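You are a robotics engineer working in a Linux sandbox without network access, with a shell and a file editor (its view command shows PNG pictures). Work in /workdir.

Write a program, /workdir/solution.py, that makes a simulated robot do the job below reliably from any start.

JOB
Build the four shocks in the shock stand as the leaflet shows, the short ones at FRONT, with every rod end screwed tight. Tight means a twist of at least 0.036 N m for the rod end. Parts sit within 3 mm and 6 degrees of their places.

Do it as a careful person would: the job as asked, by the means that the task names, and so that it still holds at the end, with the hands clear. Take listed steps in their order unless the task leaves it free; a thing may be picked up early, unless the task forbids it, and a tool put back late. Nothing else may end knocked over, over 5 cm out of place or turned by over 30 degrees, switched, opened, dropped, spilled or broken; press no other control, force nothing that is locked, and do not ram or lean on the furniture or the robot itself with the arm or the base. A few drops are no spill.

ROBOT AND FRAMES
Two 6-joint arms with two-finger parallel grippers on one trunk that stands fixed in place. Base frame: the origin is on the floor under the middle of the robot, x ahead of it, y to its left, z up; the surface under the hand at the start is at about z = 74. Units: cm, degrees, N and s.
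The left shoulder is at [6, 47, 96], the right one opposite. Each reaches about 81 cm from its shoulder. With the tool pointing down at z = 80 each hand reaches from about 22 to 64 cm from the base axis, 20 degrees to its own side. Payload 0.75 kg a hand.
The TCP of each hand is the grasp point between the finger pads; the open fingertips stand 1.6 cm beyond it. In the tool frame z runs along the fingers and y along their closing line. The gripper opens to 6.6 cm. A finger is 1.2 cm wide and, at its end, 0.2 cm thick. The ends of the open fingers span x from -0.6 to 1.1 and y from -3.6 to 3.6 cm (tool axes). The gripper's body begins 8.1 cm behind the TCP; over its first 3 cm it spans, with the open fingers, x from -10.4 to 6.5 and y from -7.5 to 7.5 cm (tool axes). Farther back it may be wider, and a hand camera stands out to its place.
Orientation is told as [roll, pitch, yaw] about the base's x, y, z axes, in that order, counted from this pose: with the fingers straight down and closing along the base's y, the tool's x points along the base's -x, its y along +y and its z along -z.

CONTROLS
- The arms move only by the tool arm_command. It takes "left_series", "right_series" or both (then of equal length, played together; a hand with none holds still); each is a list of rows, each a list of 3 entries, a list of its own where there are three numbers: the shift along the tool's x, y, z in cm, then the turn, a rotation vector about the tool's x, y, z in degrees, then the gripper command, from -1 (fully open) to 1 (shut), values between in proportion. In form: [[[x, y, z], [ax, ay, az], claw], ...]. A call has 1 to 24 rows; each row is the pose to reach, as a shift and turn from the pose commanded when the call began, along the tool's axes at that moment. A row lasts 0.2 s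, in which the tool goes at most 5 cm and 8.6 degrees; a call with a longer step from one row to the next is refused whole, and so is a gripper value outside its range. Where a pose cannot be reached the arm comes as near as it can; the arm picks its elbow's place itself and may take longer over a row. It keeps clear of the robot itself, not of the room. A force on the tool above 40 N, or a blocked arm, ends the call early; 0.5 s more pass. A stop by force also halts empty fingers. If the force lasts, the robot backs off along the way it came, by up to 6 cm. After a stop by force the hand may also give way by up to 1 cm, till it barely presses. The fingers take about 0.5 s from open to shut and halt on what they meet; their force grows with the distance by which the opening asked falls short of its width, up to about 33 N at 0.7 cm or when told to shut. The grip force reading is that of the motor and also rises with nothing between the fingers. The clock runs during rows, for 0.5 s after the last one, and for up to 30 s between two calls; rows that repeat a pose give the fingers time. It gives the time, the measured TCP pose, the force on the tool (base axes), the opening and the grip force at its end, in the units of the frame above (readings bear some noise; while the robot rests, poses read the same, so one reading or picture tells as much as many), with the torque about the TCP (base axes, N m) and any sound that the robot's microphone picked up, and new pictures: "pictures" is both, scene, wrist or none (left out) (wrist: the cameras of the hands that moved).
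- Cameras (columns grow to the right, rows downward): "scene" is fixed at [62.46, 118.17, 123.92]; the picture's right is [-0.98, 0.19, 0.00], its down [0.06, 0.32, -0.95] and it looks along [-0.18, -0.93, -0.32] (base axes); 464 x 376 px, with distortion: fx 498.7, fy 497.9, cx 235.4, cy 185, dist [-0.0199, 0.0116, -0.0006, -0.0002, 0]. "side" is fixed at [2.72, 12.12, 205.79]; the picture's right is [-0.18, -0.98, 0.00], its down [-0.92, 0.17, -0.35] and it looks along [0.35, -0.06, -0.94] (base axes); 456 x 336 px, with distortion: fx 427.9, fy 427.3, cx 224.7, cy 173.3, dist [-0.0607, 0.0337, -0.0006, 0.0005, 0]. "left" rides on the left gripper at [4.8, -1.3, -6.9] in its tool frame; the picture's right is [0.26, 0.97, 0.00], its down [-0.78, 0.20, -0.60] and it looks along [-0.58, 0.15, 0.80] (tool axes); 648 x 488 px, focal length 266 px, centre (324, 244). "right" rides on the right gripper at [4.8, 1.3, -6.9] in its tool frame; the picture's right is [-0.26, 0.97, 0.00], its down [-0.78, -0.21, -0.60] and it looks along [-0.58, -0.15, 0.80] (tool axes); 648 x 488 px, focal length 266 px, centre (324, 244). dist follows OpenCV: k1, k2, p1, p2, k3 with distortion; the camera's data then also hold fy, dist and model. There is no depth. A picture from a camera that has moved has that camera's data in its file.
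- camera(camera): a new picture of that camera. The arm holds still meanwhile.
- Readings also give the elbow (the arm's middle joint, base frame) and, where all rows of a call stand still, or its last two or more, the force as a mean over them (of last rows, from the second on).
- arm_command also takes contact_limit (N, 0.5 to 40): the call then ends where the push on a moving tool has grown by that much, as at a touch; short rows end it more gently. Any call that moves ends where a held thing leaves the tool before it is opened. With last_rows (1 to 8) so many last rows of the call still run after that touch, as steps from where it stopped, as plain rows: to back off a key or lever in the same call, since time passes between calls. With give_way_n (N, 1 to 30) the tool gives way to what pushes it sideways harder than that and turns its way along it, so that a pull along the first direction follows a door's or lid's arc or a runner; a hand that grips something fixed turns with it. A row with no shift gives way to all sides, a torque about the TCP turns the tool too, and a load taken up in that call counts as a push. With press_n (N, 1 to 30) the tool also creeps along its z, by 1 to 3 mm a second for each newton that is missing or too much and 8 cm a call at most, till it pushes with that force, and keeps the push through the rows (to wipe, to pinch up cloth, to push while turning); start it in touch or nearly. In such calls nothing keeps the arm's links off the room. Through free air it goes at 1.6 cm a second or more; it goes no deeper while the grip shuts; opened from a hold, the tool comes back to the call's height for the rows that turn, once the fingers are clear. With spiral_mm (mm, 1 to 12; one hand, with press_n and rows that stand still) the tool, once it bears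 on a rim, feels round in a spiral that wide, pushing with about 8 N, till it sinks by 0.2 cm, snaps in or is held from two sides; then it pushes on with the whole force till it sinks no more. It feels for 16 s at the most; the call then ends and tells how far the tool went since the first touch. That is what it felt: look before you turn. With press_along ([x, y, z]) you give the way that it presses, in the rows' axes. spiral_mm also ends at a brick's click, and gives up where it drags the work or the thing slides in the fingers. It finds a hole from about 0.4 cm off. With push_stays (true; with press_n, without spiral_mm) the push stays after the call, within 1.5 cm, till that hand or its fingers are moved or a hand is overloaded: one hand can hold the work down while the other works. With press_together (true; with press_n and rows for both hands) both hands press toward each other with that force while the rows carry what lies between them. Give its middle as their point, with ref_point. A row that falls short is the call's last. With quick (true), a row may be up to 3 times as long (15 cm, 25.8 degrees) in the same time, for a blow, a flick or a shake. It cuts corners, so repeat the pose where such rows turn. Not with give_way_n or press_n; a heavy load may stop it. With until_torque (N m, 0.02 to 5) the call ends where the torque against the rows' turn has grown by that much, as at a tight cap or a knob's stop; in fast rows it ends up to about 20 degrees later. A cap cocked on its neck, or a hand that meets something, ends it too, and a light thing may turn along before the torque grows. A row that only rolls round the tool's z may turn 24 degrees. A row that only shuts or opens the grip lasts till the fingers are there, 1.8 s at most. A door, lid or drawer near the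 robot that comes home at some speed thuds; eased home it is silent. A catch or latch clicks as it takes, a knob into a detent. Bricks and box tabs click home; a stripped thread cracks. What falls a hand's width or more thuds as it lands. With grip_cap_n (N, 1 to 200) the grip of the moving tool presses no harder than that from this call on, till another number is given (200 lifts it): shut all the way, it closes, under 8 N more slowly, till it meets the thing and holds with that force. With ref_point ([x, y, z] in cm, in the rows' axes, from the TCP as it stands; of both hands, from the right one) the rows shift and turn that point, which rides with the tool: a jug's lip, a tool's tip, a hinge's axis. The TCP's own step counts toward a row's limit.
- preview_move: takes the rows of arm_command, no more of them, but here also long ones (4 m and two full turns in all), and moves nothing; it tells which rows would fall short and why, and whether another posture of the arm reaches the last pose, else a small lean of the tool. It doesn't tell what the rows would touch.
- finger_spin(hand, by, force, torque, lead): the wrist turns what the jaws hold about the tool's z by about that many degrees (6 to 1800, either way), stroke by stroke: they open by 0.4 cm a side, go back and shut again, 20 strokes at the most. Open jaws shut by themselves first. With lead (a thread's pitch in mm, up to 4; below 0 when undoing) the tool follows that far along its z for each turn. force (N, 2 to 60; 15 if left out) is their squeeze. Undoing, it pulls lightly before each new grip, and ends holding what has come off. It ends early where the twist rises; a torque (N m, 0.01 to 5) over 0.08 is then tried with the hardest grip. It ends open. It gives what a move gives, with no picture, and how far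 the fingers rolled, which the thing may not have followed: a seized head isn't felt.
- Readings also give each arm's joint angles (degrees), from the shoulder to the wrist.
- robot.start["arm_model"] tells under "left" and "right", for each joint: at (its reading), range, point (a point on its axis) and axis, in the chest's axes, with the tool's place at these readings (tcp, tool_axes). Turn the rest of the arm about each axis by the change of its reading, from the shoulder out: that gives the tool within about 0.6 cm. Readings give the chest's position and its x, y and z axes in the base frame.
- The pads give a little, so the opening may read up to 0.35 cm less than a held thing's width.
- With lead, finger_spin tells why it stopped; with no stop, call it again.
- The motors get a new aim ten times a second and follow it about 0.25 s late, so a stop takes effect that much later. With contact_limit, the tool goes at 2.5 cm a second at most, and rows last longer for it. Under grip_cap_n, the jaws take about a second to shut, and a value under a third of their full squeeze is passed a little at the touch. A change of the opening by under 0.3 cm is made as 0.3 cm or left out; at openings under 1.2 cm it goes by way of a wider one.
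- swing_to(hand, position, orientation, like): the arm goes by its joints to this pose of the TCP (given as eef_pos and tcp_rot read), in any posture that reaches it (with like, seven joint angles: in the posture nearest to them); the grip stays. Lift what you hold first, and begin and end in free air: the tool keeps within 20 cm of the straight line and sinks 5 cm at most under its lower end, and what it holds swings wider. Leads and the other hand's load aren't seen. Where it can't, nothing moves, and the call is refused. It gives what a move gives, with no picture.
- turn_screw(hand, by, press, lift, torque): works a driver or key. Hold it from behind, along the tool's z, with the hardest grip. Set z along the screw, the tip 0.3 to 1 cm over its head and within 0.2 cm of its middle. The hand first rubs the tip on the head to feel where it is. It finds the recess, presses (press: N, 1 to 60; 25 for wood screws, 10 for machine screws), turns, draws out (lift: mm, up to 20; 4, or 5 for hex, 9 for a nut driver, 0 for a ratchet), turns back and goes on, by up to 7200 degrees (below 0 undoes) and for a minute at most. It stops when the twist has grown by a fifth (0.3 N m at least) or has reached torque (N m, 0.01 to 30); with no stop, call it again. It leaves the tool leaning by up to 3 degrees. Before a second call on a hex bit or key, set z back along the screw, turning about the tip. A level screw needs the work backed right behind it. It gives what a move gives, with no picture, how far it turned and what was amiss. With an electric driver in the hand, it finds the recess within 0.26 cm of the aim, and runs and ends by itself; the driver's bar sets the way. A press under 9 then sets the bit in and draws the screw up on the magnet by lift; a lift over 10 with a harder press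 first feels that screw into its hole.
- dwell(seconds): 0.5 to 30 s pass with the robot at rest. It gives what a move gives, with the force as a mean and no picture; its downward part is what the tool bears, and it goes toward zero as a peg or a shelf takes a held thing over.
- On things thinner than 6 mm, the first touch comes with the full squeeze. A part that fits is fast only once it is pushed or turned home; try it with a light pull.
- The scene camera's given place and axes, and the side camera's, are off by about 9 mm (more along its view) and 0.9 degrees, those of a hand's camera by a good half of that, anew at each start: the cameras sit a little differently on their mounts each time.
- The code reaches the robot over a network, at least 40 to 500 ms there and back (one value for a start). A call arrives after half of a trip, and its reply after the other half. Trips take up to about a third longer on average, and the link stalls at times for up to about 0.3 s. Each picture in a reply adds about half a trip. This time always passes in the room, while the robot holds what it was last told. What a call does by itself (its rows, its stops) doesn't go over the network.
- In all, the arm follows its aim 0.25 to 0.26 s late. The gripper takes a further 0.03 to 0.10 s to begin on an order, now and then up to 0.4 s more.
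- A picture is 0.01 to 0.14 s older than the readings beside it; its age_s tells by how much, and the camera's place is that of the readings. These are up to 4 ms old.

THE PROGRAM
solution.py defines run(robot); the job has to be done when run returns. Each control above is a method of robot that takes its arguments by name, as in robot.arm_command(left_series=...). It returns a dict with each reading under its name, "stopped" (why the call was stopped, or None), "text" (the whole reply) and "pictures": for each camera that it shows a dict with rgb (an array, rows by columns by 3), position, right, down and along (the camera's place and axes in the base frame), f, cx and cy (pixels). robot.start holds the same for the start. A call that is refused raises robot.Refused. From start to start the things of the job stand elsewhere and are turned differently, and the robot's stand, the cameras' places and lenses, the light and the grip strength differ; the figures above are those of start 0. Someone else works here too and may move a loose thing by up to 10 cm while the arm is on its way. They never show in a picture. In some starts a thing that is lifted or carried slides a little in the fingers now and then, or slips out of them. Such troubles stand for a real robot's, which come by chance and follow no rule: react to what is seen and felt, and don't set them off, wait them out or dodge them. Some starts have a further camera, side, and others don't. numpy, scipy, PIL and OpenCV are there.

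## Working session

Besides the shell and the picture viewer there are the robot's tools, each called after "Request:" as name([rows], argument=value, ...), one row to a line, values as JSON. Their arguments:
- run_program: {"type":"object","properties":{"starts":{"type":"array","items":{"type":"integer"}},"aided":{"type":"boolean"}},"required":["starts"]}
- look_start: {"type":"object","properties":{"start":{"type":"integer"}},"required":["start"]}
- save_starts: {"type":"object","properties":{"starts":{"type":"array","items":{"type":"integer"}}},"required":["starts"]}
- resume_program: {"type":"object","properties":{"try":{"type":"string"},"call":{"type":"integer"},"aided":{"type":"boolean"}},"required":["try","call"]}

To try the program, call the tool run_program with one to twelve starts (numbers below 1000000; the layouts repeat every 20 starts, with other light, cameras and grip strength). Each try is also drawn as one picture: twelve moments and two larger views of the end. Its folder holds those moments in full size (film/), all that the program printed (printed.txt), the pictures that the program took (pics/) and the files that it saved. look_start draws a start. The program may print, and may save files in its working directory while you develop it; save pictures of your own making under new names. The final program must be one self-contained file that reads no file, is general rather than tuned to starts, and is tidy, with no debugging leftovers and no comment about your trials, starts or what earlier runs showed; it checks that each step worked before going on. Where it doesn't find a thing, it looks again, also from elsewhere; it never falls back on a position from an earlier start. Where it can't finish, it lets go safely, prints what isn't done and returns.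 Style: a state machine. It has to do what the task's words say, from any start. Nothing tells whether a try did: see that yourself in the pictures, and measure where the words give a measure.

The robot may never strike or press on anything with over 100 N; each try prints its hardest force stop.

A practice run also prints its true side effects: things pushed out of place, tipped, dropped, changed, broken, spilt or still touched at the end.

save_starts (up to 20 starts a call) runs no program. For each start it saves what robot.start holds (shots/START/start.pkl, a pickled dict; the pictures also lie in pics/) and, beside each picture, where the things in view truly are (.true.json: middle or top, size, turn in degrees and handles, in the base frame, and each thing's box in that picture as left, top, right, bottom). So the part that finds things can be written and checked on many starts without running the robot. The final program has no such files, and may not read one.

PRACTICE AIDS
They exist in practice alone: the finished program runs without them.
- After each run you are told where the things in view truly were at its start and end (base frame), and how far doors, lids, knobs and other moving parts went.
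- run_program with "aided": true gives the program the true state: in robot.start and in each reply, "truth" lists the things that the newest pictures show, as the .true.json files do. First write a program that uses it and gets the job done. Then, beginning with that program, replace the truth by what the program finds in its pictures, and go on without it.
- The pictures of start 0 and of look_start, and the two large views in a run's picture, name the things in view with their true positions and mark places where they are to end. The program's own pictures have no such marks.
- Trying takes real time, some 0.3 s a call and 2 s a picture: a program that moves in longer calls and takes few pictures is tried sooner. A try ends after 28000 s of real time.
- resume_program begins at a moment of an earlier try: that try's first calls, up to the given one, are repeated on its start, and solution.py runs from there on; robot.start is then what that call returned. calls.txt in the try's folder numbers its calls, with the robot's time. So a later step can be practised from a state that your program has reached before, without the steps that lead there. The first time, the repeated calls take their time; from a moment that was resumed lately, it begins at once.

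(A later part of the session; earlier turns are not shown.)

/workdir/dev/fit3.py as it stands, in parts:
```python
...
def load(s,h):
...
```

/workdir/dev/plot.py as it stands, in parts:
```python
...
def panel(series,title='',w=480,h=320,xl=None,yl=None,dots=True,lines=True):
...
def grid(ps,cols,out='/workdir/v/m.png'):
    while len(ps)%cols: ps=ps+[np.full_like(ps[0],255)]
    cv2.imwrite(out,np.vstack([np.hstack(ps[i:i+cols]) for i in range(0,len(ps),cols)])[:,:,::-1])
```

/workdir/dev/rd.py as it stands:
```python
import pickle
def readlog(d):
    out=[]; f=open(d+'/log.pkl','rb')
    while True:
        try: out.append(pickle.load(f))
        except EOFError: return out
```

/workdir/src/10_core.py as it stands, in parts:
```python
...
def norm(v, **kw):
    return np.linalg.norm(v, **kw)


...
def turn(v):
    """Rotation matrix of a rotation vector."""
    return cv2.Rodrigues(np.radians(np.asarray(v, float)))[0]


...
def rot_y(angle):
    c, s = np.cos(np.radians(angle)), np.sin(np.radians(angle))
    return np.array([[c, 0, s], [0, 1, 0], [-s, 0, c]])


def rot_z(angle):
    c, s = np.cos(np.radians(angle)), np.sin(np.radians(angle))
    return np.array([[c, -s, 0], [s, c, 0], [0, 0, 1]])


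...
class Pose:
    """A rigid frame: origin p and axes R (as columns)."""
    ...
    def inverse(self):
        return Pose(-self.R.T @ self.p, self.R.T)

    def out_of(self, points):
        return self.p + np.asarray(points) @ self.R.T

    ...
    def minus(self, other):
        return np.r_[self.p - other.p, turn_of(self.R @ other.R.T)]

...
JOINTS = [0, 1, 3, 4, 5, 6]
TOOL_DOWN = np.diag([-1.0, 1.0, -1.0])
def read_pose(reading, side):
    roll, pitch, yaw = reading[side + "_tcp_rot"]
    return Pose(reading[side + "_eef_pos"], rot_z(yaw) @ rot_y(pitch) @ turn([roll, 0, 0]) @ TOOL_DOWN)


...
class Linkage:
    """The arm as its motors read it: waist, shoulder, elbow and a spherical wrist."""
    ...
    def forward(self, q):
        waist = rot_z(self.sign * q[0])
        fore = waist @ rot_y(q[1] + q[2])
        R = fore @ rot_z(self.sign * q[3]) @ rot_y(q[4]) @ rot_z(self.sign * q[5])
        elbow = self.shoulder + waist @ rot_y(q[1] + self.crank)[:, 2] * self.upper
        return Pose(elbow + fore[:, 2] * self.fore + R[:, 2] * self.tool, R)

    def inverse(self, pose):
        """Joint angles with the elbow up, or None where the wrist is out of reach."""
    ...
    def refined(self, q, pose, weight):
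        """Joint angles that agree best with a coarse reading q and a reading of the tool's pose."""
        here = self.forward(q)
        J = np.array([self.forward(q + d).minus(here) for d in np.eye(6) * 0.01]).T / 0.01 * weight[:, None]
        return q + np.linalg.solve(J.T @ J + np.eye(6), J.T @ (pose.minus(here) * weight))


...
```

Request:
run_program(starts=[21,22,23,24,26,29,30,34,35,37,38,39])

```text
start 21: the program ran to its end; ended at 117 s after 56 calls; force stops 0; side effects: none; picture: runs/010_start21/film.png
truly, at the start (base frame, cm): short damper middle [51.5, 16.2, 80.4], turned -90.0 degrees; spring collar middle [33.5, 26.2, 75.3], turned -90.0 degrees; short spring middle [54.2, -22.4, 77.9], turned -78.0 degrees; spring cup middle [31.6, -11.9, 75.3], turned 115.0 degrees; short damper middle [51.5, 27.2, 80.4], turned -65.0 degrees; spring collar middle [29.9, 20.4, 75.3], turned 18.0 degrees; short spring middle [29.2, -17.3, 77.9], turned -158.0 degrees; spring cup middle [33.0, -3.5, 75.3], turned 162.0 degrees; long damper middle [51.5, 10.7, 81.2], turned -110.0 degrees; spring collar middle [33.5, 14.6, 75.3], turned -90.0 degrees; long spring middle [27.2, -39.2, 77.8], turned -166.0 degrees; spring cup middle [38.4, -17.9, 75.3], turned 38.0 degrees; long damper middle [51.5, 21.7, 81.2], turned -80.0 degrees; spring collar middle [29.9, 31.2, 74.9], turned 176.0 degrees; long spring middle [37.3, -26.9, 78.7], turned -129.0 degrees; spring cup middle [30.1, 2.2, 75.3], turned 43.0 degrees
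truly, at the end (base frame, cm): short damper middle [51.5, 16.2, 80.4], turned -90.0 degrees; spring collar middle [33.5, 26.2, 75.3], turned -90.0 degrees; short spring middle [54.2, -22.4, 77.9], turned -78.0 degrees; spring cup middle [31.6, -11.9, 75.3], turned 115.0 degrees; short damper middle [51.5, 27.2, 80.4], turned -65.0 degrees; spring collar middle [29.9, 20.4, 75.3], turned 18.0 degrees; short spring middle [29.2, -17.3, 77.9], turned -158.0 degrees; spring cup middle [33.0, -3.5, 75.3], turned 162.0 degrees; long damper middle [51.5, 10.7, 81.2], turned -110.0 degrees; spring collar middle [33.5, 14.6, 75.3], turned -90.0 degrees; long spring middle [27.2, -39.2, 77.8], turned -166.0 degrees; spring cup middle [38.4, -17.9, 75.3], turned 38.0 degrees; long damper middle [51.5, 21.7, 81.2], turned -80.0 degrees; spring collar middle [29.9, 31.2, 74.9], turned 176.0 degrees; long spring middle [37.3, -26.9, 78.7], turned -129.0 degrees; spring cup middle [30.1, 2.2, 75.3], turned 43.0 degrees

start 22: the program ran to its end; ended at 118 s after 54 calls; force stops 0; side effects: none; picture: runs/010_start22/film.png
truly, at the start (base frame, cm): short damper middle [56.5, -3.8, 80.4], turned -90.0 degrees; spring collar middle [38.5, 6.2, 75.3], turned -90.0 degrees; short spring middle [63.4, -17.9, 77.0], turned 170.0 degrees; spring cup middle [33.3, -23.3, 74.9], turned 78.0 degrees; short damper middle [56.5, 7.2, 80.4], turned -65.0 degrees; spring collar middle [33.7, -0.2, 75.2], turned 180.0 degrees; short spring middle [34.3, -34.1, 77.9], turned -13.0 degrees; spring cup middle [39.8, -28.0, 75.3], turned 66.0 degrees; long damper middle [56.5, -9.3, 81.2], turned -110.0 degrees; spring collar middle [38.5, -5.4, 75.3], turned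 -90.0 degrees; long spring middle [51.4, -53.2, 78.7], turned 178.0 degrees; spring cup middle [37.8, -11.7, 75.3], turned -128.0 degrees; long damper middle [56.5, 1.7, 81.2], turned -80.0 degrees; spring collar middle [46.0, 6.2, 75.3], turned -90.0 degrees; long spring middle [57.8, -53.2, 78.7], turned 88.0 degrees; spring cup middle [43.1, -39.8, 75.3], turned -41.0 degrees
truly, at the end (base frame, cm): short damper middle [56.5, -3.8, 80.4], turned -90.0 degrees; spring collar middle [38.5, 6.2, 75.3], turned -90.0 degrees; short spring middle [63.4, -17.9, 77.0], turned 170.0 degrees; spring cup middle [33.3, -23.3, 74.9], turned 78.0 degrees; short damper middle [56.5, 7.2, 80.4], turned -65.0 degrees; spring collar middle [33.7, -0.2, 75.2], turned 180.0 degrees; short spring middle [34.3, -34.1, 77.9], turned -13.0 degrees; spring cup middle [39.8, -28.0, 75.3], turned 66.0 degrees; long damper middle [56.5, -9.3, 81.2], turned -110.0 degrees; spring collar middle [38.5, -5.4, 75.3], turned -90.0 degrees; long spring middle [51.4, -53.2, 78.7], turned 178.0 degrees; spring cup middle [37.8, -11.7, 75.3], turned -128.0 degrees; long damper middle [56.5, 1.7, 81.2], turned -80.0 degrees; spring collar middle [46.0, 6.2, 75.3], turned -90.0 degrees; long spring middle [57.8, -53.2, 78.7], turned 88.0 degrees; spring cup middle [43.1, -39.8, 75.3], turned -41.0 degrees

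start 23: the program ran to its end; ended at 103 s after 53 calls; force stops 0; side effects: none; picture: runs/010_start23/film.png
truly, at the start (base frame, cm): short damper middle [51.5, 1.2, 80.4], turned -90.0 degrees; spring collar middle [29.6, 12.1, 75.3], turned 47.0 degrees; short spring middle [58.9, -21.3, 75.2], turned -93.0 degrees; spring cup middle [32.8, -9.8, 75.3], turned -76.0 degrees; short damper middle [51.5, 12.2, 80.4], turned -65.0 degrees; spring collar middle [26.1, 21.2, 74.4], turned 105.0 degrees; short spring middle [43.5, -33.3, 77.9], turned -90.0 degrees; spring cup middle [39.2, -38.3, 75.3], turned -21.0 degrees; long damper middle [51.5, -4.3, 81.2], turned -110.0 degrees; spring collar middle [33.5, -0.4, 75.3], turned -90.0 degrees; long spring middle [60.0, -51.6, 75.2], turned 67.0 degrees; spring cup middle [29.3, -24.4, 75.3], turned 8.0 degrees; long damper middle [51.5, 6.7, 81.2], turned -80.0 degrees; spring collar middle [39.6, 24.3, 74.4], turned 128.0 degrees; long spring middle [49.2, -54.1, 75.3], turned 6.0 degrees; spring cup middle [29.5, -17.0, 75.3], turned -177.0 degrees
truly, at the end (base frame, cm): short damper middle [51.5, 1.2, 80.4], turned -90.0 degrees; spring collar middle [29.6, 12.1, 75.3], turned 47.0 degrees; short spring middle [58.9, -21.3, 75.2], turned -93.0 degrees; spring cup middle [32.8, -9.8, 75.3], turned -76.0 degrees; short damper middle [51.5, 12.2, 80.4], turned -65.0 degrees; spring collar middle [26.1, 21.2, 74.4], turned 105.0 degrees; short spring middle [43.5, -33.3, 77.9], turned -90.0 degrees; spring cup middle [39.2, -38.3, 75.3], turned -21.0 degrees; long damper middle [51.5, -4.3, 81.2], turned -110.0 degrees; spring collar middle [33.5, -0.4, 75.3], turned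 -90.0 degrees; long spring middle [60.0, -51.6, 75.2], turned 67.0 degrees; spring cup middle [29.3, -24.4, 75.3], turned 8.0 degrees; long damper middle [51.5, 6.7, 81.2], turned -80.0 degrees; spring collar middle [39.6, 24.3, 74.4], turned 128.0 degrees; long spring middle [49.2, -54.1, 75.3], turned 6.0 degrees; spring cup middle [29.5, -17.0, 75.3], turned -177.0 degrees

start 24: the program ran to its end; ended at 98 s after 54 calls; force stops 0; side effects: none; picture: runs/010_start24/film.png
truly, at the start (base frame, cm): short damper middle [51.5, 11.2, 80.4], turned -90.0 degrees; spring collar middle [33.5, 21.2, 75.3], turned -90.0 degrees; short spring middle [58.0, -12.6, 75.3], turned -46.0 degrees; spring cup middle [41.5, -25.9, 75.3], turned -53.0 degrees; short damper middle [51.5, 22.2, 80.4], turned -65.0 degrees; spring collar middle [29.9, 14.9, 75.3], turned 178.0 degrees; short spring middle [29.2, -22.1, 77.9], turned -67.0 degrees; spring cup middle [33.5, -3.9, 75.3], turned -90.0 degrees; long damper middle [51.5, 5.7, 81.2], turned -110.0 degrees; spring collar middle [33.5, 9.6, 75.3], turned -90.0 degrees; long spring middle [39.8, -44.1, 77.8], turned 50.0 degrees; spring cup middle [29.1, -13.6, 75.3], turned -93.0 degrees; long damper middle [51.5, 16.7, 81.2], turned -80.0 degrees; spring collar middle [41.0, 21.2, 75.3], turned -90.0 degrees; long spring middle [52.4, -38.6, 78.7], turned -76.0 degrees; spring cup middle [33.5, -15.5, 75.3], turned -90.0 degrees
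truly, at the end (base frame, cm): short damper middle [51.5, 11.2, 80.4], turned -90.0 degrees; spring collar middle [33.5, 21.2, 75.3], turned -90.0 degrees; short spring middle [58.0, -12.6, 75.3], turned -46.0 degrees; spring cup middle [41.5, -25.9, 75.3], turned -53.0 degrees; short damper middle [51.5, 22.2, 80.4], turned -65.0 degrees; spring collar middle [29.9, 14.9, 75.3], turned 178.0 degrees; short spring middle [29.2, -22.1, 77.9], turned -67.0 degrees; spring cup middle [33.5, -3.9, 75.3], turned -90.0 degrees; long damper middle [51.5, 5.7, 81.2], turned -110.0 degrees; spring collar middle [33.5, 9.6, 75.3], turned -90.0 degrees; long spring middle [39.8, -44.1, 77.8], turned 50.0 degrees; spring cup middle [29.1, -13.6, 75.3], turned -93.0 degrees; long damper middle [51.5, 16.7, 81.2], turned -80.0 degrees; spring collar middle [41.0, 21.2, 75.3], turned -90.0 degrees; long spring middle [52.4, -38.6, 78.7], turned -76.0 degrees; spring cup middle [33.5, -15.5, 75.3], turned -90.0 degrees

start 26: the program ran to its end; ended at 103 s after 53 calls; force stops 0; side effects: none; picture: runs/010_start26/film.png
truly, at the start (base frame, cm): short damper middle [56.5, 1.2, 80.4], turned -90.0 degrees; spring collar middle [38.5, 11.2, 75.3], turned -90.0 degrees; short spring middle [64.5, -18.9, 77.0], turned -170.0 degrees; spring cup middle [34.6, -9.0, 75.3], turned 46.0 degrees; short damper middle [56.5, 12.2, 80.4], turned -65.0 degrees; spring collar middle [33.7, 7.6, 75.2], turned -6.0 degrees; short spring middle [42.6, -32.2, 77.9], turned -137.0 degrees; spring cup middle [48.6, -40.4, 75.3], turned -4.0 degrees; long damper middle [56.5, -4.3, 81.2], turned -110.0 degrees; spring collar middle [34.9, -1.2, 75.3], turned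 159.0 degrees; long spring middle [61.6, -53.3, 75.2], turned 14.0 degrees; spring cup middle [35.6, -23.6, 75.3], turned 27.0 degrees; long damper middle [56.5, 6.7, 81.2], turned -80.0 degrees; spring collar middle [32.3, 21.1, 74.4], turned 84.0 degrees; long spring middle [54.4, -54.8, 75.3], turned 5.0 degrees; spring cup middle [35.3, -39.9, 75.3], turned 118.0 degrees
truly, at the end (base frame, cm): short damper middle [56.5, 1.2, 80.4], turned -90.0 degrees; spring collar middle [38.5, 11.2, 75.3], turned -90.0 degrees; short spring middle [64.5, -18.9, 77.0], turned -170.0 degrees; spring cup middle [34.6, -9.0, 75.3], turned 46.0 degrees; short damper middle [56.5, 12.2, 80.4], turned -65.0 degrees; spring collar middle [33.7, 7.6, 75.2], turned -6.0 degrees; short spring middle [42.6, -32.2, 77.9], turned -137.0 degrees; spring cup middle [48.6, -40.4, 75.3], turned -4.0 degrees; long damper middle [56.5, -4.3, 81.2], turned -110.0 degrees; spring collar middle [34.9, -1.2, 75.3], turned 159.0 degrees; long spring middle [61.6, -53.3, 75.2], turned 14.0 degrees; spring cup middle [35.6, -23.6, 75.3], turned 27.0 degrees; long damper middle [56.5, 6.7, 81.2], turned -80.0 degrees; spring collar middle [32.3, 21.1, 74.4], turned 84.0 degrees; long spring middle [54.4, -54.8, 75.3], turned 5.0 degrees; spring cup middle [35.3, -39.9, 75.3], turned 118.0 degrees

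start 29: the program ran to its end; ended at 107 s after 54 calls; force stops 0; side effects: none; picture: runs/010_start29/film.png
truly, at the start (base frame, cm): short damper middle [51.5, 11.2, 80.4], turned -90.0 degrees; spring collar middle [33.5, 21.2, 75.3], turned -90.0 degrees; short spring middle [52.4, -18.4, 77.9], turned -89.0 degrees; spring cup middle [37.2, -15.1, 75.3], turned -107.0 degrees; short damper middle [51.5, 22.2, 80.4], turned -65.0 degrees; spring collar middle [33.5, 15.4, 75.3], turned -90.0 degrees; short spring middle [37.1, -28.5, 77.9], turned 156.0 degrees; spring cup middle [44.6, -28.0, 75.3], turned 172.0 degrees; long damper middle [51.5, 5.7, 81.2], turned -110.0 degrees; spring collar middle [33.5, 9.6, 75.3], turned -90.0 degrees; long spring middle [46.3, -44.3, 77.8], turned 96.0 degrees; spring cup middle [29.2, -9.2, 75.3], turned -159.0 degrees; long damper middle [51.5, 16.7, 81.2], turned -80.0 degrees; spring collar middle [29.4, 26.2, 74.9], turned -1.0 degrees; long spring middle [58.9, -33.4, 77.8], turned -135.0 degrees; spring cup middle [29.4, -15.5, 75.3], turned 111.0 degrees
truly, at the end (base frame, cm): short damper middle [51.5, 11.2, 80.4], turned -90.0 degrees; spring collar middle [33.5, 21.2, 75.3], turned -90.0 degrees; short spring middle [52.4, -18.4, 77.9], turned -89.0 degrees; spring cup middle [37.2, -15.1, 75.3], turned -107.0 degrees; short damper middle [51.5, 22.2, 80.4], turned -65.0 degrees; spring collar middle [33.5, 15.4, 75.3], turned -90.0 degrees; short spring middle [37.1, -28.5, 77.9], turned 156.0 degrees; spring cup middle [44.6, -28.0, 75.3], turned 172.0 degrees; long damper middle [51.5, 5.7, 81.2], turned -110.0 degrees; spring collar middle [33.5, 9.6, 75.3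], turned -90.0 degrees; long spring middle [46.3, -44.3, 77.8], turned 96.0 degrees; spring cup middle [29.2, -9.2, 75.3], turned -159.0 degrees; long damper middle [51.5, 16.7, 81.2], turned -80.0 degrees; spring collar middle [29.4, 26.2, 74.9], turned -1.0 degrees; long spring middle [58.9, -33.4, 77.8], turned -135.0 degrees; spring cup middle [29.4, -15.5, 75.3], turned 111.0 degrees

start 30: the program ran to its end; ended at 116 s after 56 calls; force stops 0; side effects: none; picture: runs/010_start30/film.png
truly, at the start (base frame, cm): short damper middle [56.5, 16.2, 80.4], turned -90.0 degrees; spring collar middle [38.5, 26.2, 75.3], turned -90.0 degrees; short spring middle [62.1, -4.8, 77.0], turned -52.0 degrees; spring cup middle [45.9, -17.9, 75.3], turned 70.0 degrees; short damper middle [56.5, 27.2, 80.4], turned -65.0 degrees; spring collar middle [45.1, 37.6, 74.4], turned -86.0 degrees; short spring middle [46.6, -23.3, 77.9], turned 6.0 degrees; spring cup middle [37.6, 3.9, 75.3], turned -59.0 degrees; long damper middle [56.5, 10.7, 81.2], turned -110.0 degrees; spring collar middle [38.5, 14.6, 75.3], turned -90.0 degrees; long spring middle [48.9, -37.7, 75.2], turned 4.0 degrees; spring cup middle [38.5, -4.7, 75.3], turned -90.0 degrees; long damper middle [56.5, 21.7, 81.2], turned -80.0 degrees; spring collar middle [29.9, 30.0, 74.4], turned -25.0 degrees; long spring middle [55.1, -41.2, 77.8], turned 160.0 degrees; spring cup middle [38.5, -10.5, 75.3], turned -90.0 degrees
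truly, at the end (base frame, cm): short damper middle [56.5, 16.2, 80.4], turned -90.0 degrees; spring collar middle [38.5, 26.2, 75.3], turned -90.0 degrees; short spring middle [62.1, -4.8, 77.0], turned -52.0 degrees; spring cup middle [45.9, -17.9, 75.3], turned 70.0 degrees; short damper middle [56.5, 27.2, 80.4], turned -65.0 degrees; spring collar middle [45.1, 37.6, 74.4], turned -86.0 degrees; short spring middle [46.6, -23.3, 77.9], turned 6.0 degrees; spring cup middle [37.6, 3.9, 75.3], turned -59.0 degrees; long damper middle [56.5, 10.7, 81.2], turned -110.0 degrees; spring collar middle [38.5, 14.6, 75.3], turned -90.0 degrees; long spring middle [48.9, -37.7, 75.2], turned 4.0 degrees; spring cup middle [38.5, -4.7, 75.3], turned -90.0 degrees; long damper middle [56.5, 21.7, 81.2], turned -80.0 degrees; spring collar middle [29.9, 30.0, 74.4], turned -25.0 degrees; long spring middle [55.1, -41.2, 77.8], turned 160.0 degrees; spring cup middle [38.5, -10.5, 75.3], turned -90.0 degrees

start 34: the program ran to its end; ended at 99 s after 54 calls; force stops 0; side effects: none; picture: runs/010_start34/film.png
truly, at the start (base frame, cm): short damper middle [51.5, 11.2, 80.4], turned -90.0 degrees; spring collar middle [33.5, 21.2, 75.3], turned -90.0 degrees; short spring middle [58.5, -12.7, 77.0], turned 68.0 degrees; spring cup middle [38.7, -20.7, 75.3], turned -120.0 degrees; short damper middle [51.5, 22.2, 80.4], turned -65.0 degrees; spring collar middle [33.5, 15.4, 75.3], turned -90.0 degrees; short spring middle [42.8, -26.8, 77.9], turned -70.0 degrees; spring cup middle [31.5, 3.8, 75.3], turned 130.0 degrees; long damper middle [51.5, 5.7, 81.2], turned -110.0 degrees; spring collar middle [33.1, -2.8, 75.3], turned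 106.0 degrees; long spring middle [50.4, -33.3, 78.7], turned -108.0 degrees; spring cup middle [30.3, -10.8, 75.3], turned 1.0 degrees; long damper middle [51.5, 16.7, 81.2], turned -80.0 degrees; spring collar middle [41.0, 21.2, 75.3], turned -90.0 degrees; long spring middle [37.6, -44.1, 75.2], turned 1.0 degrees; spring cup middle [33.2, -17.3, 75.3], turned -102.0 degrees
truly, at the end (base frame, cm): short damper middle [51.5, 11.2, 80.4], turned -90.0 degrees; spring collar middle [33.5, 21.2, 75.3], turned -90.0 degrees; short spring middle [58.5, -12.7, 77.0], turned 68.0 degrees; spring cup middle [38.7, -20.7, 75.3], turned -120.0 degrees; short damper middle [51.5, 22.2, 80.4], turned -65.0 degrees; spring collar middle [33.5, 15.4, 75.3], turned -90.0 degrees; short spring middle [42.8, -26.8, 77.9], turned -70.0 degrees; spring cup middle [31.5, 3.8, 75.3], turned 130.0 degrees; long damper middle [51.5, 5.7, 81.2], turned -110.0 degrees; spring collar middle [33.1, -2.8, 75.3], turned 106.0 degrees; long spring middle [50.4, -33.3, 78.7], turned -108.0 degrees; spring cup middle [30.3, -10.8, 75.3], turned 1.0 degrees; long damper middle [51.5, 16.7, 81.2], turned -80.0 degrees; spring collar middle [41.0, 21.2, 75.3], turned -90.0 degrees; long spring middle [37.6, -44.1, 75.2], turned 1.0 degrees; spring cup middle [33.2, -17.3, 75.3], turned -102.0 degrees

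start 35: the program ran to its end; ended at 125 s after 56 calls; force stops 0; side effects: none; picture: runs/010_start35/film.png
truly, at the start (base frame, cm): short damper middle [56.5, 16.2, 80.4], turned -90.0 degrees; spring collar middle [38.5, 26.2, 75.3], turned -90.0 degrees; short spring middle [63.2, -11.5, 75.3], turned 97.0 degrees; spring cup middle [34.6, 9.9, 75.3], turned 149.0 degrees; short damper middle [56.5, 27.2, 80.4], turned -65.0 degrees; spring collar middle [29.4, 29.5, 74.4], turned -12.0 degrees; short spring middle [47.5, -24.5, 77.9], turned 179.0 degrees; spring cup middle [37.0, 0.9, 75.3], turned -99.0 degrees; long damper middle [56.5, 10.7, 81.2], turned -110.0 degrees; spring collar middle [34.4, 16.1, 75.3], turned 75.0 degrees; long spring middle [46.2, -41.0, 77.8], turned 169.0 degrees; spring cup middle [35.1, -7.8, 75.3], turned -39.0 degrees; long damper middle [56.5, 21.7, 81.2], turned -80.0 degrees; spring collar middle [45.3, 36.5, 74.4], turned 87.0 degrees; long spring middle [37.4, -33.2, 78.7], turned -111.0 degrees; spring cup middle [43.6, -18.7, 75.3], turned -112.0 degrees
truly, at the end (base frame, cm): short damper middle [56.5, 16.2, 80.4], turned -90.0 degrees; spring collar middle [38.5, 26.2, 75.3], turned -90.0 degrees; short spring middle [63.2, -11.5, 75.3], turned 97.0 degrees; spring cup middle [34.6, 9.9, 75.3], turned 149.0 degrees; short damper middle [56.5, 27.2, 80.4], turned -65.0 degrees; spring collar middle [29.4, 29.5, 74.4], turned -12.0 degrees; short spring middle [47.5, -24.5, 77.9], turned 179.0 degrees; spring cup middle [37.0, 0.9, 75.3], turned -99.0 degrees; long damper middle [56.5, 10.7, 81.2], turned -110.0 degrees; spring collar middle [34.4, 16.1, 75.3], turned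 75.0 degrees; long spring middle [46.2, -41.0, 77.8], turned 169.0 degrees; spring cup middle [35.1, -7.8, 75.3], turned -39.0 degrees; long damper middle [56.5, 21.7, 81.2], turned -80.0 degrees; spring collar middle [45.3, 36.5, 74.4], turned 87.0 degrees; long spring middle [37.4, -33.2, 78.7], turned -111.0 degrees; spring cup middle [43.6, -18.7, 75.3], turned -112.0 degrees

start 37: the program ran to its end; ended at 122 s after 56 calls; force stops 0; side effects: none; picture: runs/010_start37/film.png
truly, at the start (base frame, cm): short damper middle [51.5, 11.2, 80.4], turned -90.0 degrees; spring collar middle [33.5, 21.2, 75.3], turned -90.0 degrees; short spring middle [53.3, -27.4, 77.9], turned -122.0 degrees; spring cup middle [31.0, -2.0, 75.3], turned -179.0 degrees; short damper middle [51.5, 22.2, 80.4], turned -65.0 degrees; spring collar middle [33.5, 15.4, 75.3], turned -90.0 degrees; short spring middle [37.7, -16.9, 77.9], turned -97.0 degrees; spring cup middle [28.6, -9.4, 75.1], turned -5.0 degrees; long damper middle [51.5, 5.7, 81.2], turned -110.0 degrees; spring collar middle [33.5, 9.6, 75.3], turned -90.0 degrees; long spring middle [52.3, -45.0, 77.8], turned -161.0 degrees; spring cup middle [29.8, -30.8, 75.3], turned -11.0 degrees; long damper middle [51.5, 16.7, 81.2], turned -80.0 degrees; spring collar middle [41.0, 21.2, 75.3], turned -90.0 degrees; long spring middle [46.8, -42.5, 77.8], turned -7.0 degrees; spring cup middle [33.5, -9.5, 75.3], turned 47.0 degrees
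truly, at the end (base frame, cm): short damper middle [51.5, 11.2, 80.4], turned -90.0 degrees; spring collar middle [33.5, 21.2, 75.3], turned -90.0 degrees; short spring middle [53.3, -27.4, 77.9], turned -122.0 degrees; spring cup middle [31.0, -2.0, 75.3], turned -179.0 degrees; short damper middle [51.5, 22.2, 80.4], turned -65.0 degrees; spring collar middle [33.5, 15.4, 75.3], turned -90.0 degrees; short spring middle [37.7, -16.9, 77.9], turned -97.0 degrees; spring cup middle [28.6, -9.4, 75.1], turned -5.0 degrees; long damper middle [51.5, 5.7, 81.2], turned -110.0 degrees; spring collar middle [33.5, 9.6, 75.3], turned -90.0 degrees; long spring middle [52.3, -45.0, 77.8], turned -161.0 degrees; spring cup middle [29.8, -30.8, 75.3], turned -11.0 degrees; long damper middle [51.5, 16.7, 81.2], turned -80.0 degrees; spring collar middle [41.0, 21.2, 75.3], turned -90.0 degrees; long spring middle [46.8, -42.5, 77.8], turned -7.0 degrees; spring cup middle [33.5, -9.5, 75.3], turned 47.0 degrees

start 38: the program ran to its end; ended at 121 s after 56 calls; force stops 0; side effects: none; picture: runs/010_start38/film.png
truly, at the start (base frame, cm): short damper middle [51.5, 11.2, 80.4], turned -90.0 degrees; spring collar middle [29.3, 22.0, 75.3], turned 165.0 degrees; short spring middle [52.3, -7.9, 77.9], turned -22.0 degrees; spring cup middle [39.4, -21.9, 75.3], turned -90.0 degrees; short damper middle [51.5, 22.2, 80.4], turned -65.0 degrees; spring collar middle [33.5, 15.4, 75.3], turned -90.0 degrees; short spring middle [30.3, -2.9, 77.9], turned -160.0 degrees; spring cup middle [29.1, -8.1, 75.3], turned 106.0 degrees; long damper middle [51.5, 5.7, 81.2], turned -110.0 degrees; spring collar middle [32.2, 4.9, 75.3], turned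 78.0 degrees; long spring middle [55.0, -44.3, 77.8], turned 18.0 degrees; spring cup middle [29.5, -30.1, 75.3], turned 49.0 degrees; long damper middle [51.5, 16.7, 81.2], turned -80.0 degrees; spring collar middle [41.0, 21.2, 75.3], turned -90.0 degrees; long spring middle [48.0, -44.1, 77.8], turned -48.0 degrees; spring cup middle [38.1, -30.3, 75.3], turned 38.0 degrees
truly, at the end (base frame, cm): short damper middle [51.5, 11.2, 80.4], turned -90.0 degrees; spring collar middle [29.3, 22.0, 75.3], turned 165.0 degrees; short spring middle [52.3, -7.9, 77.9], turned -22.0 degrees; spring cup middle [39.4, -21.9, 75.3], turned -90.0 degrees; short damper middle [51.5, 22.2, 80.4], turned -65.0 degrees; spring collar middle [33.5, 15.4, 75.3], turned -90.0 degrees; short spring middle [30.3, -2.9, 77.9], turned -160.0 degrees; spring cup middle [29.1, -8.1, 75.3], turned 106.0 degrees; long damper middle [51.5, 5.7, 81.2], turned -110.0 degrees; spring collar middle [32.2, 4.9, 75.3], turned 78.0 degrees; long spring middle [55.0, -44.3, 77.8], turned 18.0 degrees; spring cup middle [29.5, -30.1, 75.3], turned 49.0 degrees; long damper middle [51.5, 16.7, 81.2], turned -80.0 degrees; spring collar middle [41.0, 21.2, 75.3], turned -90.0 degrees; long spring middle [48.0, -44.1, 77.8], turned -48.0 degrees; spring cup middle [38.1, -30.3, 75.3], turned 38.0 degrees

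start 39: the program ran to its end; ended at 110 s after 53 calls; force stops 0; side effects: none; picture: runs/010_start39/film.png
truly, at the start (base frame, cm): short damper middle [56.5, 6.2, 80.4], turned -90.0 degrees; spring collar middle [38.5, 16.2, 75.3], turned -90.0 degrees; short spring middle [59.7, -5.6, 77.9], turned -9.0 degrees; spring cup middle [37.4, -4.4, 75.3], turned -47.0 degrees; short damper middle [56.5, 17.2, 80.4], turned -65.0 degrees; spring collar middle [38.5, 10.4, 75.3], turned -90.0 degrees; short spring middle [44.0, -25.4, 77.9], turned -104.0 degrees; spring cup middle [38.5, -8.9, 75.3], turned -90.0 degrees; long damper middle [56.5, 0.7, 81.2], turned -110.0 degrees; spring collar middle [34.2, 3.6, 75.3], turned -1.0 degrees; long spring middle [38.0, -48.9, 77.8], turned -3.0 degrees; spring cup middle [36.5, -13.8, 75.3], turned -64.0 degrees; long damper middle [56.5, 11.7, 81.2], turned -80.0 degrees; spring collar middle [47.2, 29.7, 74.4], turned 124.0 degrees; long spring middle [64.2, -39.7, 75.2], turned 88.0 degrees; spring cup middle [34.8, -18.6, 75.3], turned -114.0 degrees
truly, at the end (base frame, cm): short damper middle [56.5, 6.2, 80.4], turned -90.0 degrees; spring collar middle [38.5, 16.2, 75.3], turned -90.0 degrees; short spring middle [59.7, -5.6, 77.9], turned -9.0 degrees; spring cup middle [37.4, -4.4, 75.3], turned -47.0 degrees; short damper middle [56.5, 17.2, 80.4], turned -65.0 degrees; spring collar middle [38.5, 10.4, 75.3], turned -90.0 degrees; short spring middle [44.0, -25.4, 77.9], turned -104.0 degrees; spring cup middle [38.5, -8.9, 75.3], turned -90.0 degrees; long damper middle [56.5, 0.7, 81.2], turned -110.0 degrees; spring collar middle [34.2, 3.6, 75.3], turned -1.0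 degrees; long spring middle [38.0, -48.9, 77.8], turned -3.0 degrees; spring cup middle [36.5, -13.8, 75.3], turned -64.0 degrees; long damper middle [56.5, 11.7, 81.2], turned -80.0 degrees; spring collar middle [47.2, 29.7, 74.4], turned 124.0 degrees; long spring middle [64.2, -39.7, 75.2], turned 88.0 degrees; spring cup middle [34.8, -18.6, 75.3], turned -114.0 degrees
```

```bash
cd /workdir; for d in runs/010*; do echo $d $(grep -c "view .* True" $d/log.txt) $(grep -c "view .* False" $d/log.txt) $(grep -c skip $d/log.txt) $(tail -1 $d/log.txt); done; grep -h fine runs/010_start2[1-4]/log.txt runs/010_start3[05]/log.txt | cut -c1-160; grep "view\|rough" runs/010_start35/log.txt | cut -c1-110; grep go runs/010_start21/log.txt | cut -c1-160 | tail -10
```

```text
runs/010_start21 17 0 0 [56 117] end; real 168 s, cpu 3 s
runs/010_start22 17 0 0 [54 118] end; real 143 s, cpu 2 s
runs/010_start23 17 0 0 [53 103] end; real 154 s, cpu 3 s
runs/010_start24 16 1 0 [54 98] end; real 130 s, cpu 2 s
runs/010_start26 17 0 0 [53 102] end; real 143 s, cpu 2 s
runs/010_start29 16 1 0 [54 107] end; real 153 s, cpu 3 s
runs/010_start30 16 1 0 [56 116] end; real 145 s, cpu 2 s
runs/010_start34 17 0 0 [54 99] end; real 141 s, cpu 3 s
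runs/010_start35 17 0 0 [56 125] end; real 179 s, cpu 3 s
runs/010_start37 17 0 0 [56 122] end; real 162 s, cpu 3 s
runs/010_start38 17 0 0 [56 121] end; real 146 s, cpu 2 s
runs/010_start39 17 0 0 [53 110] end; real 150 s, cpu 3 s
[46 101] fine 5 [-0.05 -0.23  0.59] [ 0.05 -0.02  0.58] [ 0.06 -0.1   0.55] [0.01 0.04 0.49] [-0.01 -0.09  0.18] [-0.54 -1.02  0.04]
[51 109] fine 5 [-0.06 -0.02  0.13] [ 0.03 -0.04  0.09] [-0.07  0.04  0.08] [ 0.02 -0.05  0.05] [-0.02 -0.01  0.3 ] [-0.74 -0.6   0.26]
[56 117] fine 5 [0.04 0.03 0.06] [-0.12  0.08 -0.03] [ 0.05 -0.02 -0.01] [-0.11  0.07 -0.04] [-0.01  0.02 -0.06] [-0.52 -0.3   0.  ]
[44 101] fine 55 [-0.23 -0.22  0.88] [ 0.09 -0.15  0.98] [-0.03 -0.07  0.8 ] [0.13 0.03 0.61] [ 0.01 -0.07  0.4 ] [-0.59 -0.83  0.31]
[49 109] fine 55 [0.12 0.05 0.24] [ 0.04 -0.08  0.28] [-0.04 -0.01  0.11] [ 0.01 -0.06  0.13] [ 0.07 -0.03  0.37] [-0.54 -0.66 -0.3 ]
[54 118] fine 55 [ 0.11 -0.04 -0.02] [ 0.1   0.1  -0.05] [-0.02 -0.06  0.01] [ 0.09 -0.01  0.04] [-0.04 -0.03 -0.03] [-0.27  0.06 -0.27]
[43 89] fine 40 [-0.08 -0.16  0.82] [-0.03 -0.08  0.75] [0.14 0.04 0.24] [ 0.03 -0.07  0.26] [ 0.07 -0.09  0.33] [-0.48 -0.74  0.11]
[48 96] fine 40 [ 0.04 -0.02  0.38] [-0.02 -0.07  0.21] [-0.02  0.02  0.14] [-0.01  0.04  0.02] [-0.02 -0.11  0.06] [-0.82 -0.23  0.08]
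[53 103] fine 40 [ 0.03 -0.16  0.14] [0.04 0.02 0.  ] [ 0.07 -0.    0.02] [ 0.07 -0.    0.02] [-0.   -0.04 -0.  ] [-0.28 -0.6  -0.07]
[44 85] fine 15 [-0.14 -0.17  0.71] [ 0.   -0.06  0.66] [ 0.11 -0.04  0.6 ] [-0.09  0.01  0.29] [ 0.05 -0.02  0.27] [-0.26 -1.15  0.12]
[49 92] fine 15 [-0.01 -0.08  0.1 ] [-0.   -0.01  0.27] [0.03 0.01 0.14] [-0.02 -0.    0.2 ] [ 0.1  -0.1   0.32] [-0.35 -0.53  0.05]
[54 98] fine 15 [ 0.06 -0.09 -0.17] [0.01 0.01 0.24] [-0.02 -0.12  0.29] [-0.05  0.08 -0.06] [ 0.06 -0.07  0.23] [-0.75 -0.61 -0.02]
[46 100] fine 10 [-0.11 -0.11  0.71] [-0.01 -0.08  0.67] [ 0.11 -0.04  0.36] [0.02 0.05 0.31] [-0.05  0.04  0.33] [-0.31 -0.96  0.1 ]
[51 108] fine 10 [0.06 0.07 0.14] [0.01 0.02 0.04] [ 0.07 -0.09  0.05] [0.07 0.01 0.16] [-0.04 -0.07 -0.06] [-0.88 -0.13 -0.25]
[56 116] fine 10 [ 0.13 -0.01 -0.04] [-0.   -0.02 -0.  ] [-0.02  0.   -0.  ] [-0.02  0.01 -0.  ] [ 0.14 -0.07 -0.02] [-0.79 -0.85  0.02]
[46 108] fine 15 [-0.15 -0.09  0.76] [0.   0.02 0.57] [ 0.12 -0.09  0.49] [-0.    0.01  0.52] [ 0.13 -0.11  0.2 ] [-0.55 -1.04  0.13]
[51 116] fine 15 [ 0.01 -0.05  0.15] [-0.02  0.1  -0.01] [ 0.02 -0.06  0.  ] [ 0.02 -0.06 -0.01] [-0.01 -0.03  0.14] [-0.61 -0.68  0.02]
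[56 125] fine 15 [0.13 0.01 0.07] [-0.03  0.05 -0.06] [ 0.03 -0.   -0.02] [ 0.07 -0.06  0.05] [ 0.03 -0.1   0.38] [-1.24 -0.72 -0.22]
[2 4] rough None
[5 8] rough (array([50.49, -4.21]), -1.3018798828125)
[5 8] view right True (279, 0.7771587743732591) [-0.17 -1.77  0.55  1.71  0.88  0.84]
[7 12] view right True (342, 0.7702702702702703) [ 0.02 -0.22 -0.12  0.03  0.12 -0.16]
[9 16] view right True (343, 0.7555066079295154) [-0.45 -0.21 -0.05  0.04  0.12 -0.01]
[11 21] view right True (309, 0.8306451612903226) [0.18 0.18 0.03 0.2  0.   0.34]
[13 27] view right True (317, 0.8614130434782609) [ 0.16  0.02  0.03 -0.01  0.13 -0.02]
[15 32] view right True (276, 0.770949720670391) [ 0.01  0.01  0.    0.05  0.04 -0.06]
[18 40] view right True (311, 0.7149425287356321) [ 0.03  0.05  0.02 -0.06  0.05 -0.02]
[20 46] view right True (68, 0.6666666666666666) [ 0.01  0.   -0.    0.   -0.   -0.  ]
[22 50] view right True (46, 0.7419354838709677) [ 0.01 -0.   -0.01 -0.01  0.   -0.01]
[25 58] view left True (385, 0.8789954337899544) [ 0.4  -0.07 -0.29 -0.77 -0.59  1.91]
[27 61] view left True (366, 0.7721518987341772) [ 0.07 -0.09  0.1   0.38  0.04  0.12]
[29 66] view left True (324, 0.8202531645569621) [ 0.1  -0.08  0.01 -0.07  0.27 -0.33]
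[31 72] view left True (333, 0.8626943005181347) [-0.05 -0.04  0.03  0.04  0.07  0.02]
[33 76] view left True (270, 0.7458563535911602) [ 0.02  0.01  0.   -0.01  0.01 -0.  ]
[36 84] view left True (445, 0.8640776699029126) [-0.03 -0.01  0.02  0.01 -0.02  0.01]
[38 91] view left True (145, 0.8238636363636364) [ 0.    0.   -0.01  0.03 -0.01 -0.01]
[40 94] view left True (90, 0.8737864077669902) [ 0.01  0.   -0.    0.01 -0.01  0.01]
[23 49] go right [-0.07 -0.29  0.27 -0.08 -0.05  0.12] [-0.    0.73  0.48  0.04  0.13 -0.05] [0.28 0.68 0.39 0.28 0.12 0.32]
[24 53] go left [ 0.3   0.67 -0.16 -0.08  0.5  -0.09] [ 0.03  0.71  0.36 -0.01  0.11  0.03] [0.26 0.72 0.33 0.19 0.22 0.32]
[26 57] go left [ 0.07  0.47  0.21  0.01 -0.08  0.11] [ 0.04  0.78  0.4  -0.01  0.1   0.05] [0.27 0.67 0.35 0.19 0.23 0.33]
[28 62] go left [-0.1   0.36  0.05 -0.02 -0.27 -0.33] [ 0.03  0.83  0.4  -0.01  0.06  0.  ] [0.26 0.71 0.34 0.2  0.21 0.3 ]
[30 67] go left [-0.01  0.35  0.02  0.11  0.4  -0.09] [ 0.03  0.88  0.41  0.01  0.12 -0.01] [0.26 0.67 0.34 0.21 0.17 0.31]
[32 71] go left [-0.    0.32  0.01  0.38  0.3   0.03] [ 0.03  0.93  0.41  0.06  0.16 -0.01] [0.26 0.64 0.34 0.24 0.2  0.31]
[35 79] go left [-0.   -0.05  0.51  0.04 -0.24  0.01] [ 0.03  0.92  0.48  0.07  0.13 -0.01] [0.26 0.64 0.39 0.24 0.22 0.31]
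[37 85] go left [ 0.05 -0.06  0.13  0.11 -0.06 -0.07] [ 0.04  0.91  0.5   0.09  0.12 -0.02] [0.27 0.63 0.38 0.23 0.23 0.32]
[39 88] go left [ 0.05 -0.32  0.24 -0.26 -0.13 -0.08] [ 0.04  0.87  0.54  0.05  0.1  -0.03] [0.27 0.6  0.36 0.2  0.24 0.33]
[41 93] go left [ 0.06 -0.05  0.35  0.08 -0.02  0.17] [ 0.05  0.86  0.59  0.06  0.1  -0.01] [0.26 0.6  0.39 0.2  0.24 0.35]
```

```bash
cd /workdir/dev; cat > fr.py <<'E'
from off import *
import plot
def collect(dirs):
    D=[]
    for di,d in enumerate(dirs):
        L=readlog(d); st=L[0][3]; aim={}; last={}
        K={s:Linkage(st['arm_model'][s],st['chest position']) for s in ('left','right')}
        for n,name,kw,rep in L:
            if not isinstance(rep,dict) or 'right_eef_pos' not in rep: continue
            for si,side in enumerate(('left','right')):
                k=K[side]; q=k.refined(np.array(rep[side+'_joint angles'])[JOINTS],read_pose(rep,side),np.array([4.]*3+[1.]*3))
                if name=='swing_to' and kw['hand']==side:
                    r,p,y=kw['orientation']; aim[side]=Pose(kw['position'],rot_z(y)@rot_y(p)@turn([r,0,0])@TOOL_DOWN)
                if name=='arm_command' and side+'_series' in kw and side in aim:
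                    rows=[aim[side]@Pose(r[0],turn(r[1])) for r in kw[side+'_series']]; aim[side]=rows[-1]
                    if rep['stopped']: aim[side]=k.forward(q)
                    elif len(rows)>2 and norm(rows[-2].minus(rows[-3]))<1e-6:
                        D.append(np.r_[di,si,len(rows),q,q-last[side],k.inverse(rows[-2]),k.inverse(rows[-1]),rep[side+'_opening']])
                last[side]=q
    return np.array(D)
def levers(q):
    up=np.sin(np.radians(q[:,1]+11.21)); fo=np.sin(np.radians(q[:,1]+q[:,2]))
    c,s=np.cos(np.radians(q[:,4])),np.sin(np.radians(q[:,4]))
    to=fo*c+np.cos(np.radians(q[:,1]+q[:,2]))*s*np.cos(np.radians(q[:,3]))
    return up,fo,to
if __name__=='__main__':
    D=collect(sorted(glob.glob('/workdir/runs/'+sys.argv[1]+'*')))
    q,mv,lead,cen=D[:,3:9],D[:,9:15],D[:,15:21],D[:,21:27]
    up,fo,to=levers(q); ps=[]
    for j in range(6):
        way=np.sign(lead[:,j]-cen[:,j]); ok=(np.abs(mv[:,j])>.5)&(np.sign(mv[:,j])==way)
        y=(q-lead)[:,j]
        X=np.c_[np.ones(len(y)),up,fo,to,way,way*up,way*(D[:,2]>6)]
        c=np.linalg.lstsq(X[ok],y[ok],rcond=None)[0]; r=(y-X@c)[ok]
        print(j,ok.sum(),c,'sd %.3f'%r.std())
        x=[up,up+.6*fo,fo,to,to,to][j]
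        ps.append(plot.panel([(x[ok&(way==w)],y[ok&(way==w)]) for w in (1,-1)],'joint %d'%j,lines=False))
    plot.grid(ps,3)
E
python3 fr.py 010
```

```text
0 250 [ 0.84  0.16 -0.92 -0.11 -0.34  0.18 -0.02] sd 0.089
1 271 [ 1.08  1.01 -0.5   0.   -0.51 -0.48  0.04] sd 0.139
2 244 [-0.54 -0.12  1.15  0.21 -0.66  0.27  0.12] sd 0.216
3 166 [ 0.73  0.11 -0.8  -0.07 -0.19  0.07 -0.12] sd 0.196
4 255 [-0.67  0.07  0.7   0.28 -0.06  0.04 -0.09] sd 0.201
5 258 [-1.3  -0.07  1.36 -0.01 -0.3   0.05 -0.07] sd 0.175
```

View /workdir/v/m.png

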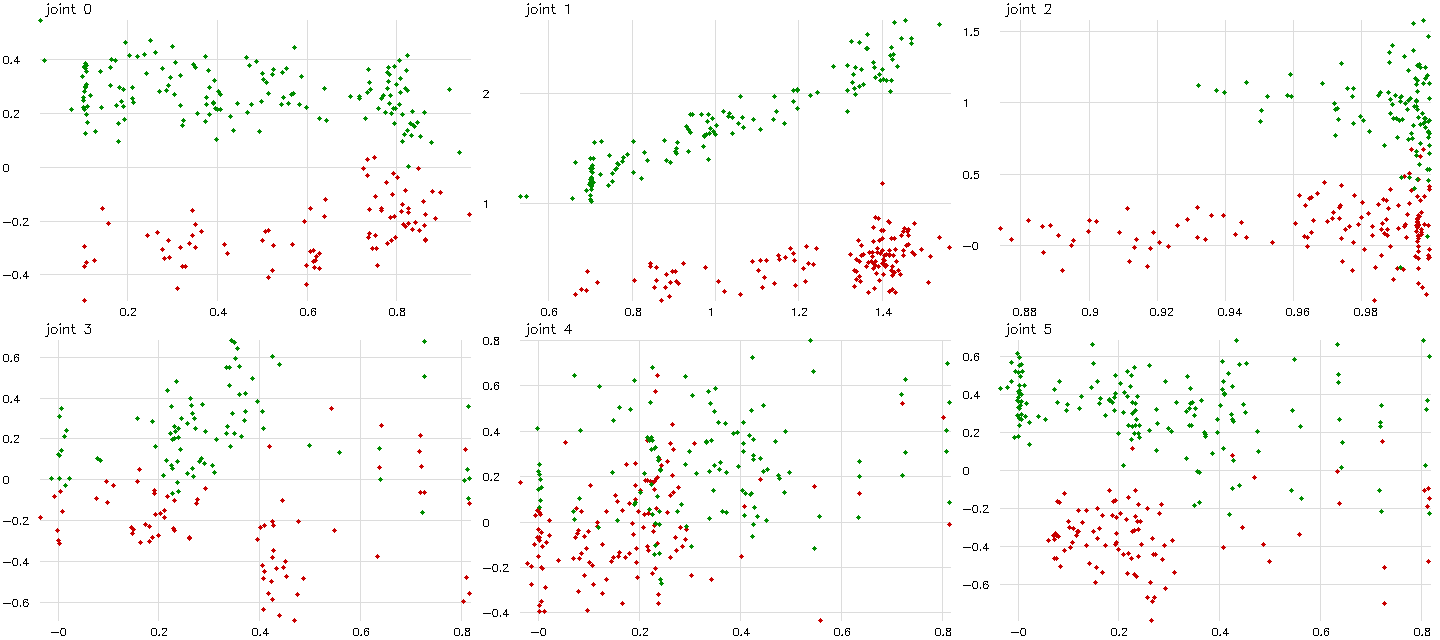

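```bash
cd /workdir/dev; cat > fr2.py <<'E'
from fr import *
D=collect(sorted(sum([glob.glob('/workdir/runs/'+a+'*') for a in sys.argv[1:]],[])))
q,mv,lead,cen=D[:,3:9],D[:,9:15],D[:,15:21],D[:,21:27]
st=pickle.load(open('/workdir/shots/3/start.pkl','rb')); K=[Linkage(st['arm_model'][s],st['chest position']) for s in ('left','right')]
print(K[0].sign,K[1].sign)
for pt in ([0,0,-10],[-1,0,-10],[-1,0,-13],[-1,0,-6]):
  Lv=np.array([[(K[int(r[1])].forward(r[3:9]).out_of(pt)[2]-K[int(r[1])].forward(r[3:9]+d).out_of(pt)[2]) for d in np.eye(6)] for r in D])
  ps=[]; print(pt)
  for j in range(6):
    way=np.sign(lead[:,j]-cen[:,j]); ok=(np.abs(mv[:,j])>.5)&(np.sign(mv[:,j])==way)
    y=(q-lead)[:,j]; x=Lv[:,j]
    X=np.c_[np.ones(len(y)),x,-way,-way*np.abs(x)]
    c=np.linalg.lstsq(X[ok],y[ok],rcond=None)[0]; r=(y-X@c)
    grp=D[:,0]*2+D[:,1]; gm=np.array([r[ok&(grp==g)].mean() if (ok&(grp==g)).sum()>3 else 0 for g in np.unique(grp)])
    print('  ',j,ok.sum(),c,'sd %.3f'%r[ok].std(),'between %.3f'%gm.std(),'short moves',(r*way)[ok&(D[:,2]<7)].mean().round(2),r[ok&(D[:,2]<7)].std().round(2))
    ps.append(plot.panel([(x[ok&(way==w)],y[ok&(way==w)]) for w in (1,-1)],'joint %d'%j,lines=False))
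E
python3 fr2.py 010
```

```text
-1.0 1.0
[0, 0, -10]
   0 250 [0.02 0.   0.25 0.  ] sd 0.100 between 0.023 short moves 0.05 0.1
   1 271 [-0.19  1.57 -0.04  0.91] sd 0.142 between 0.035 short moves -0.01 0.15
   2 244 [ 0.27  0.5   0.8  -0.72] sd 0.225 between 0.066 short moves -0.05 0.25
   3 166 [ 0.02 -2.1   0.13  6.82] sd 0.172 between 0.078 short moves 0.02 0.22
   4 255 [ 0.04  2.05  0.15 -0.83] sd 0.206 between 0.052 short moves 0.06 0.26
   5 258 [-0.01  0.    0.32  0.  ] sd 0.182 between 0.038 short moves 0.06 0.23
[-1, 0, -10]
   0 250 [0.02 0.   0.25 0.  ] sd 0.100 between 0.023 short moves 0.05 0.1
   1 271 [-0.21  1.58 -0.07  0.92] sd 0.142 between 0.034 short moves -0.01 0.15
   2 244 [ 0.19  0.61  0.79 -0.68] sd 0.224 between 0.067 short moves -0.05 0.25
   3 166 [ 0.02  4.5   0.14 -0.5 ] sd 0.172 between 0.079 short moves 0.01 0.21
   4 255 [ 0.02  2.07  0.16 -0.83] sd 0.206 between 0.052 short moves 0.06 0.25
   5 258 [-0.01 21.66  0.3  34.65] sd 0.180 between 0.039 short moves 0.06 0.22
[-1, 0, -13]
   0 250 [0.02 0.   0.25 0.  ] sd 0.100 between 0.023 short moves 0.05 0.1
   1 271 [-0.24  1.64 -0.08  0.95] sd 0.141 between 0.032 short moves -0.01 0.15
   2 244 [ 0.08  0.83  1.   -1.08] sd 0.224 between 0.067 short moves -0.06 0.25
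   3 166 [ 0.02  5.76  0.13 -0.25] sd 0.172 between 0.079 short moves 0.01 0.21
   4 255 [ 0.01  2.93  0.16 -1.18] sd 0.206 between 0.052 short moves 0.06 0.25
   5 258 [-0.01 21.66  0.3  34.65] sd 0.180 between 0.039 short moves 0.06 0.22
[-1, 0, -6]
   0 250 [0.02 0.   0.25 0.  ] sd 0.100 between 0.023 short moves 0.05 0.1
   1 271 [-0.17  1.49 -0.05  0.89] sd 0.145 between 0.038 short moves -0.01 0.16
   2 244 [ 0.31  0.4   0.63 -0.39] sd 0.225 between 0.066 short moves -0.04 0.24
   3 166 [0.02 2.75 0.14 0.2 ] sd 0.173 between 0.079 short moves 0.01 0.21
   4 255 [ 0.02  1.48  0.15 -0.59] sd 0.206 between 0.052 short moves 0.06 0.25
   5 258 [-0.01 21.66  0.3  34.65] sd 0.180 between 0.039 short moves 0.06 0.22
```

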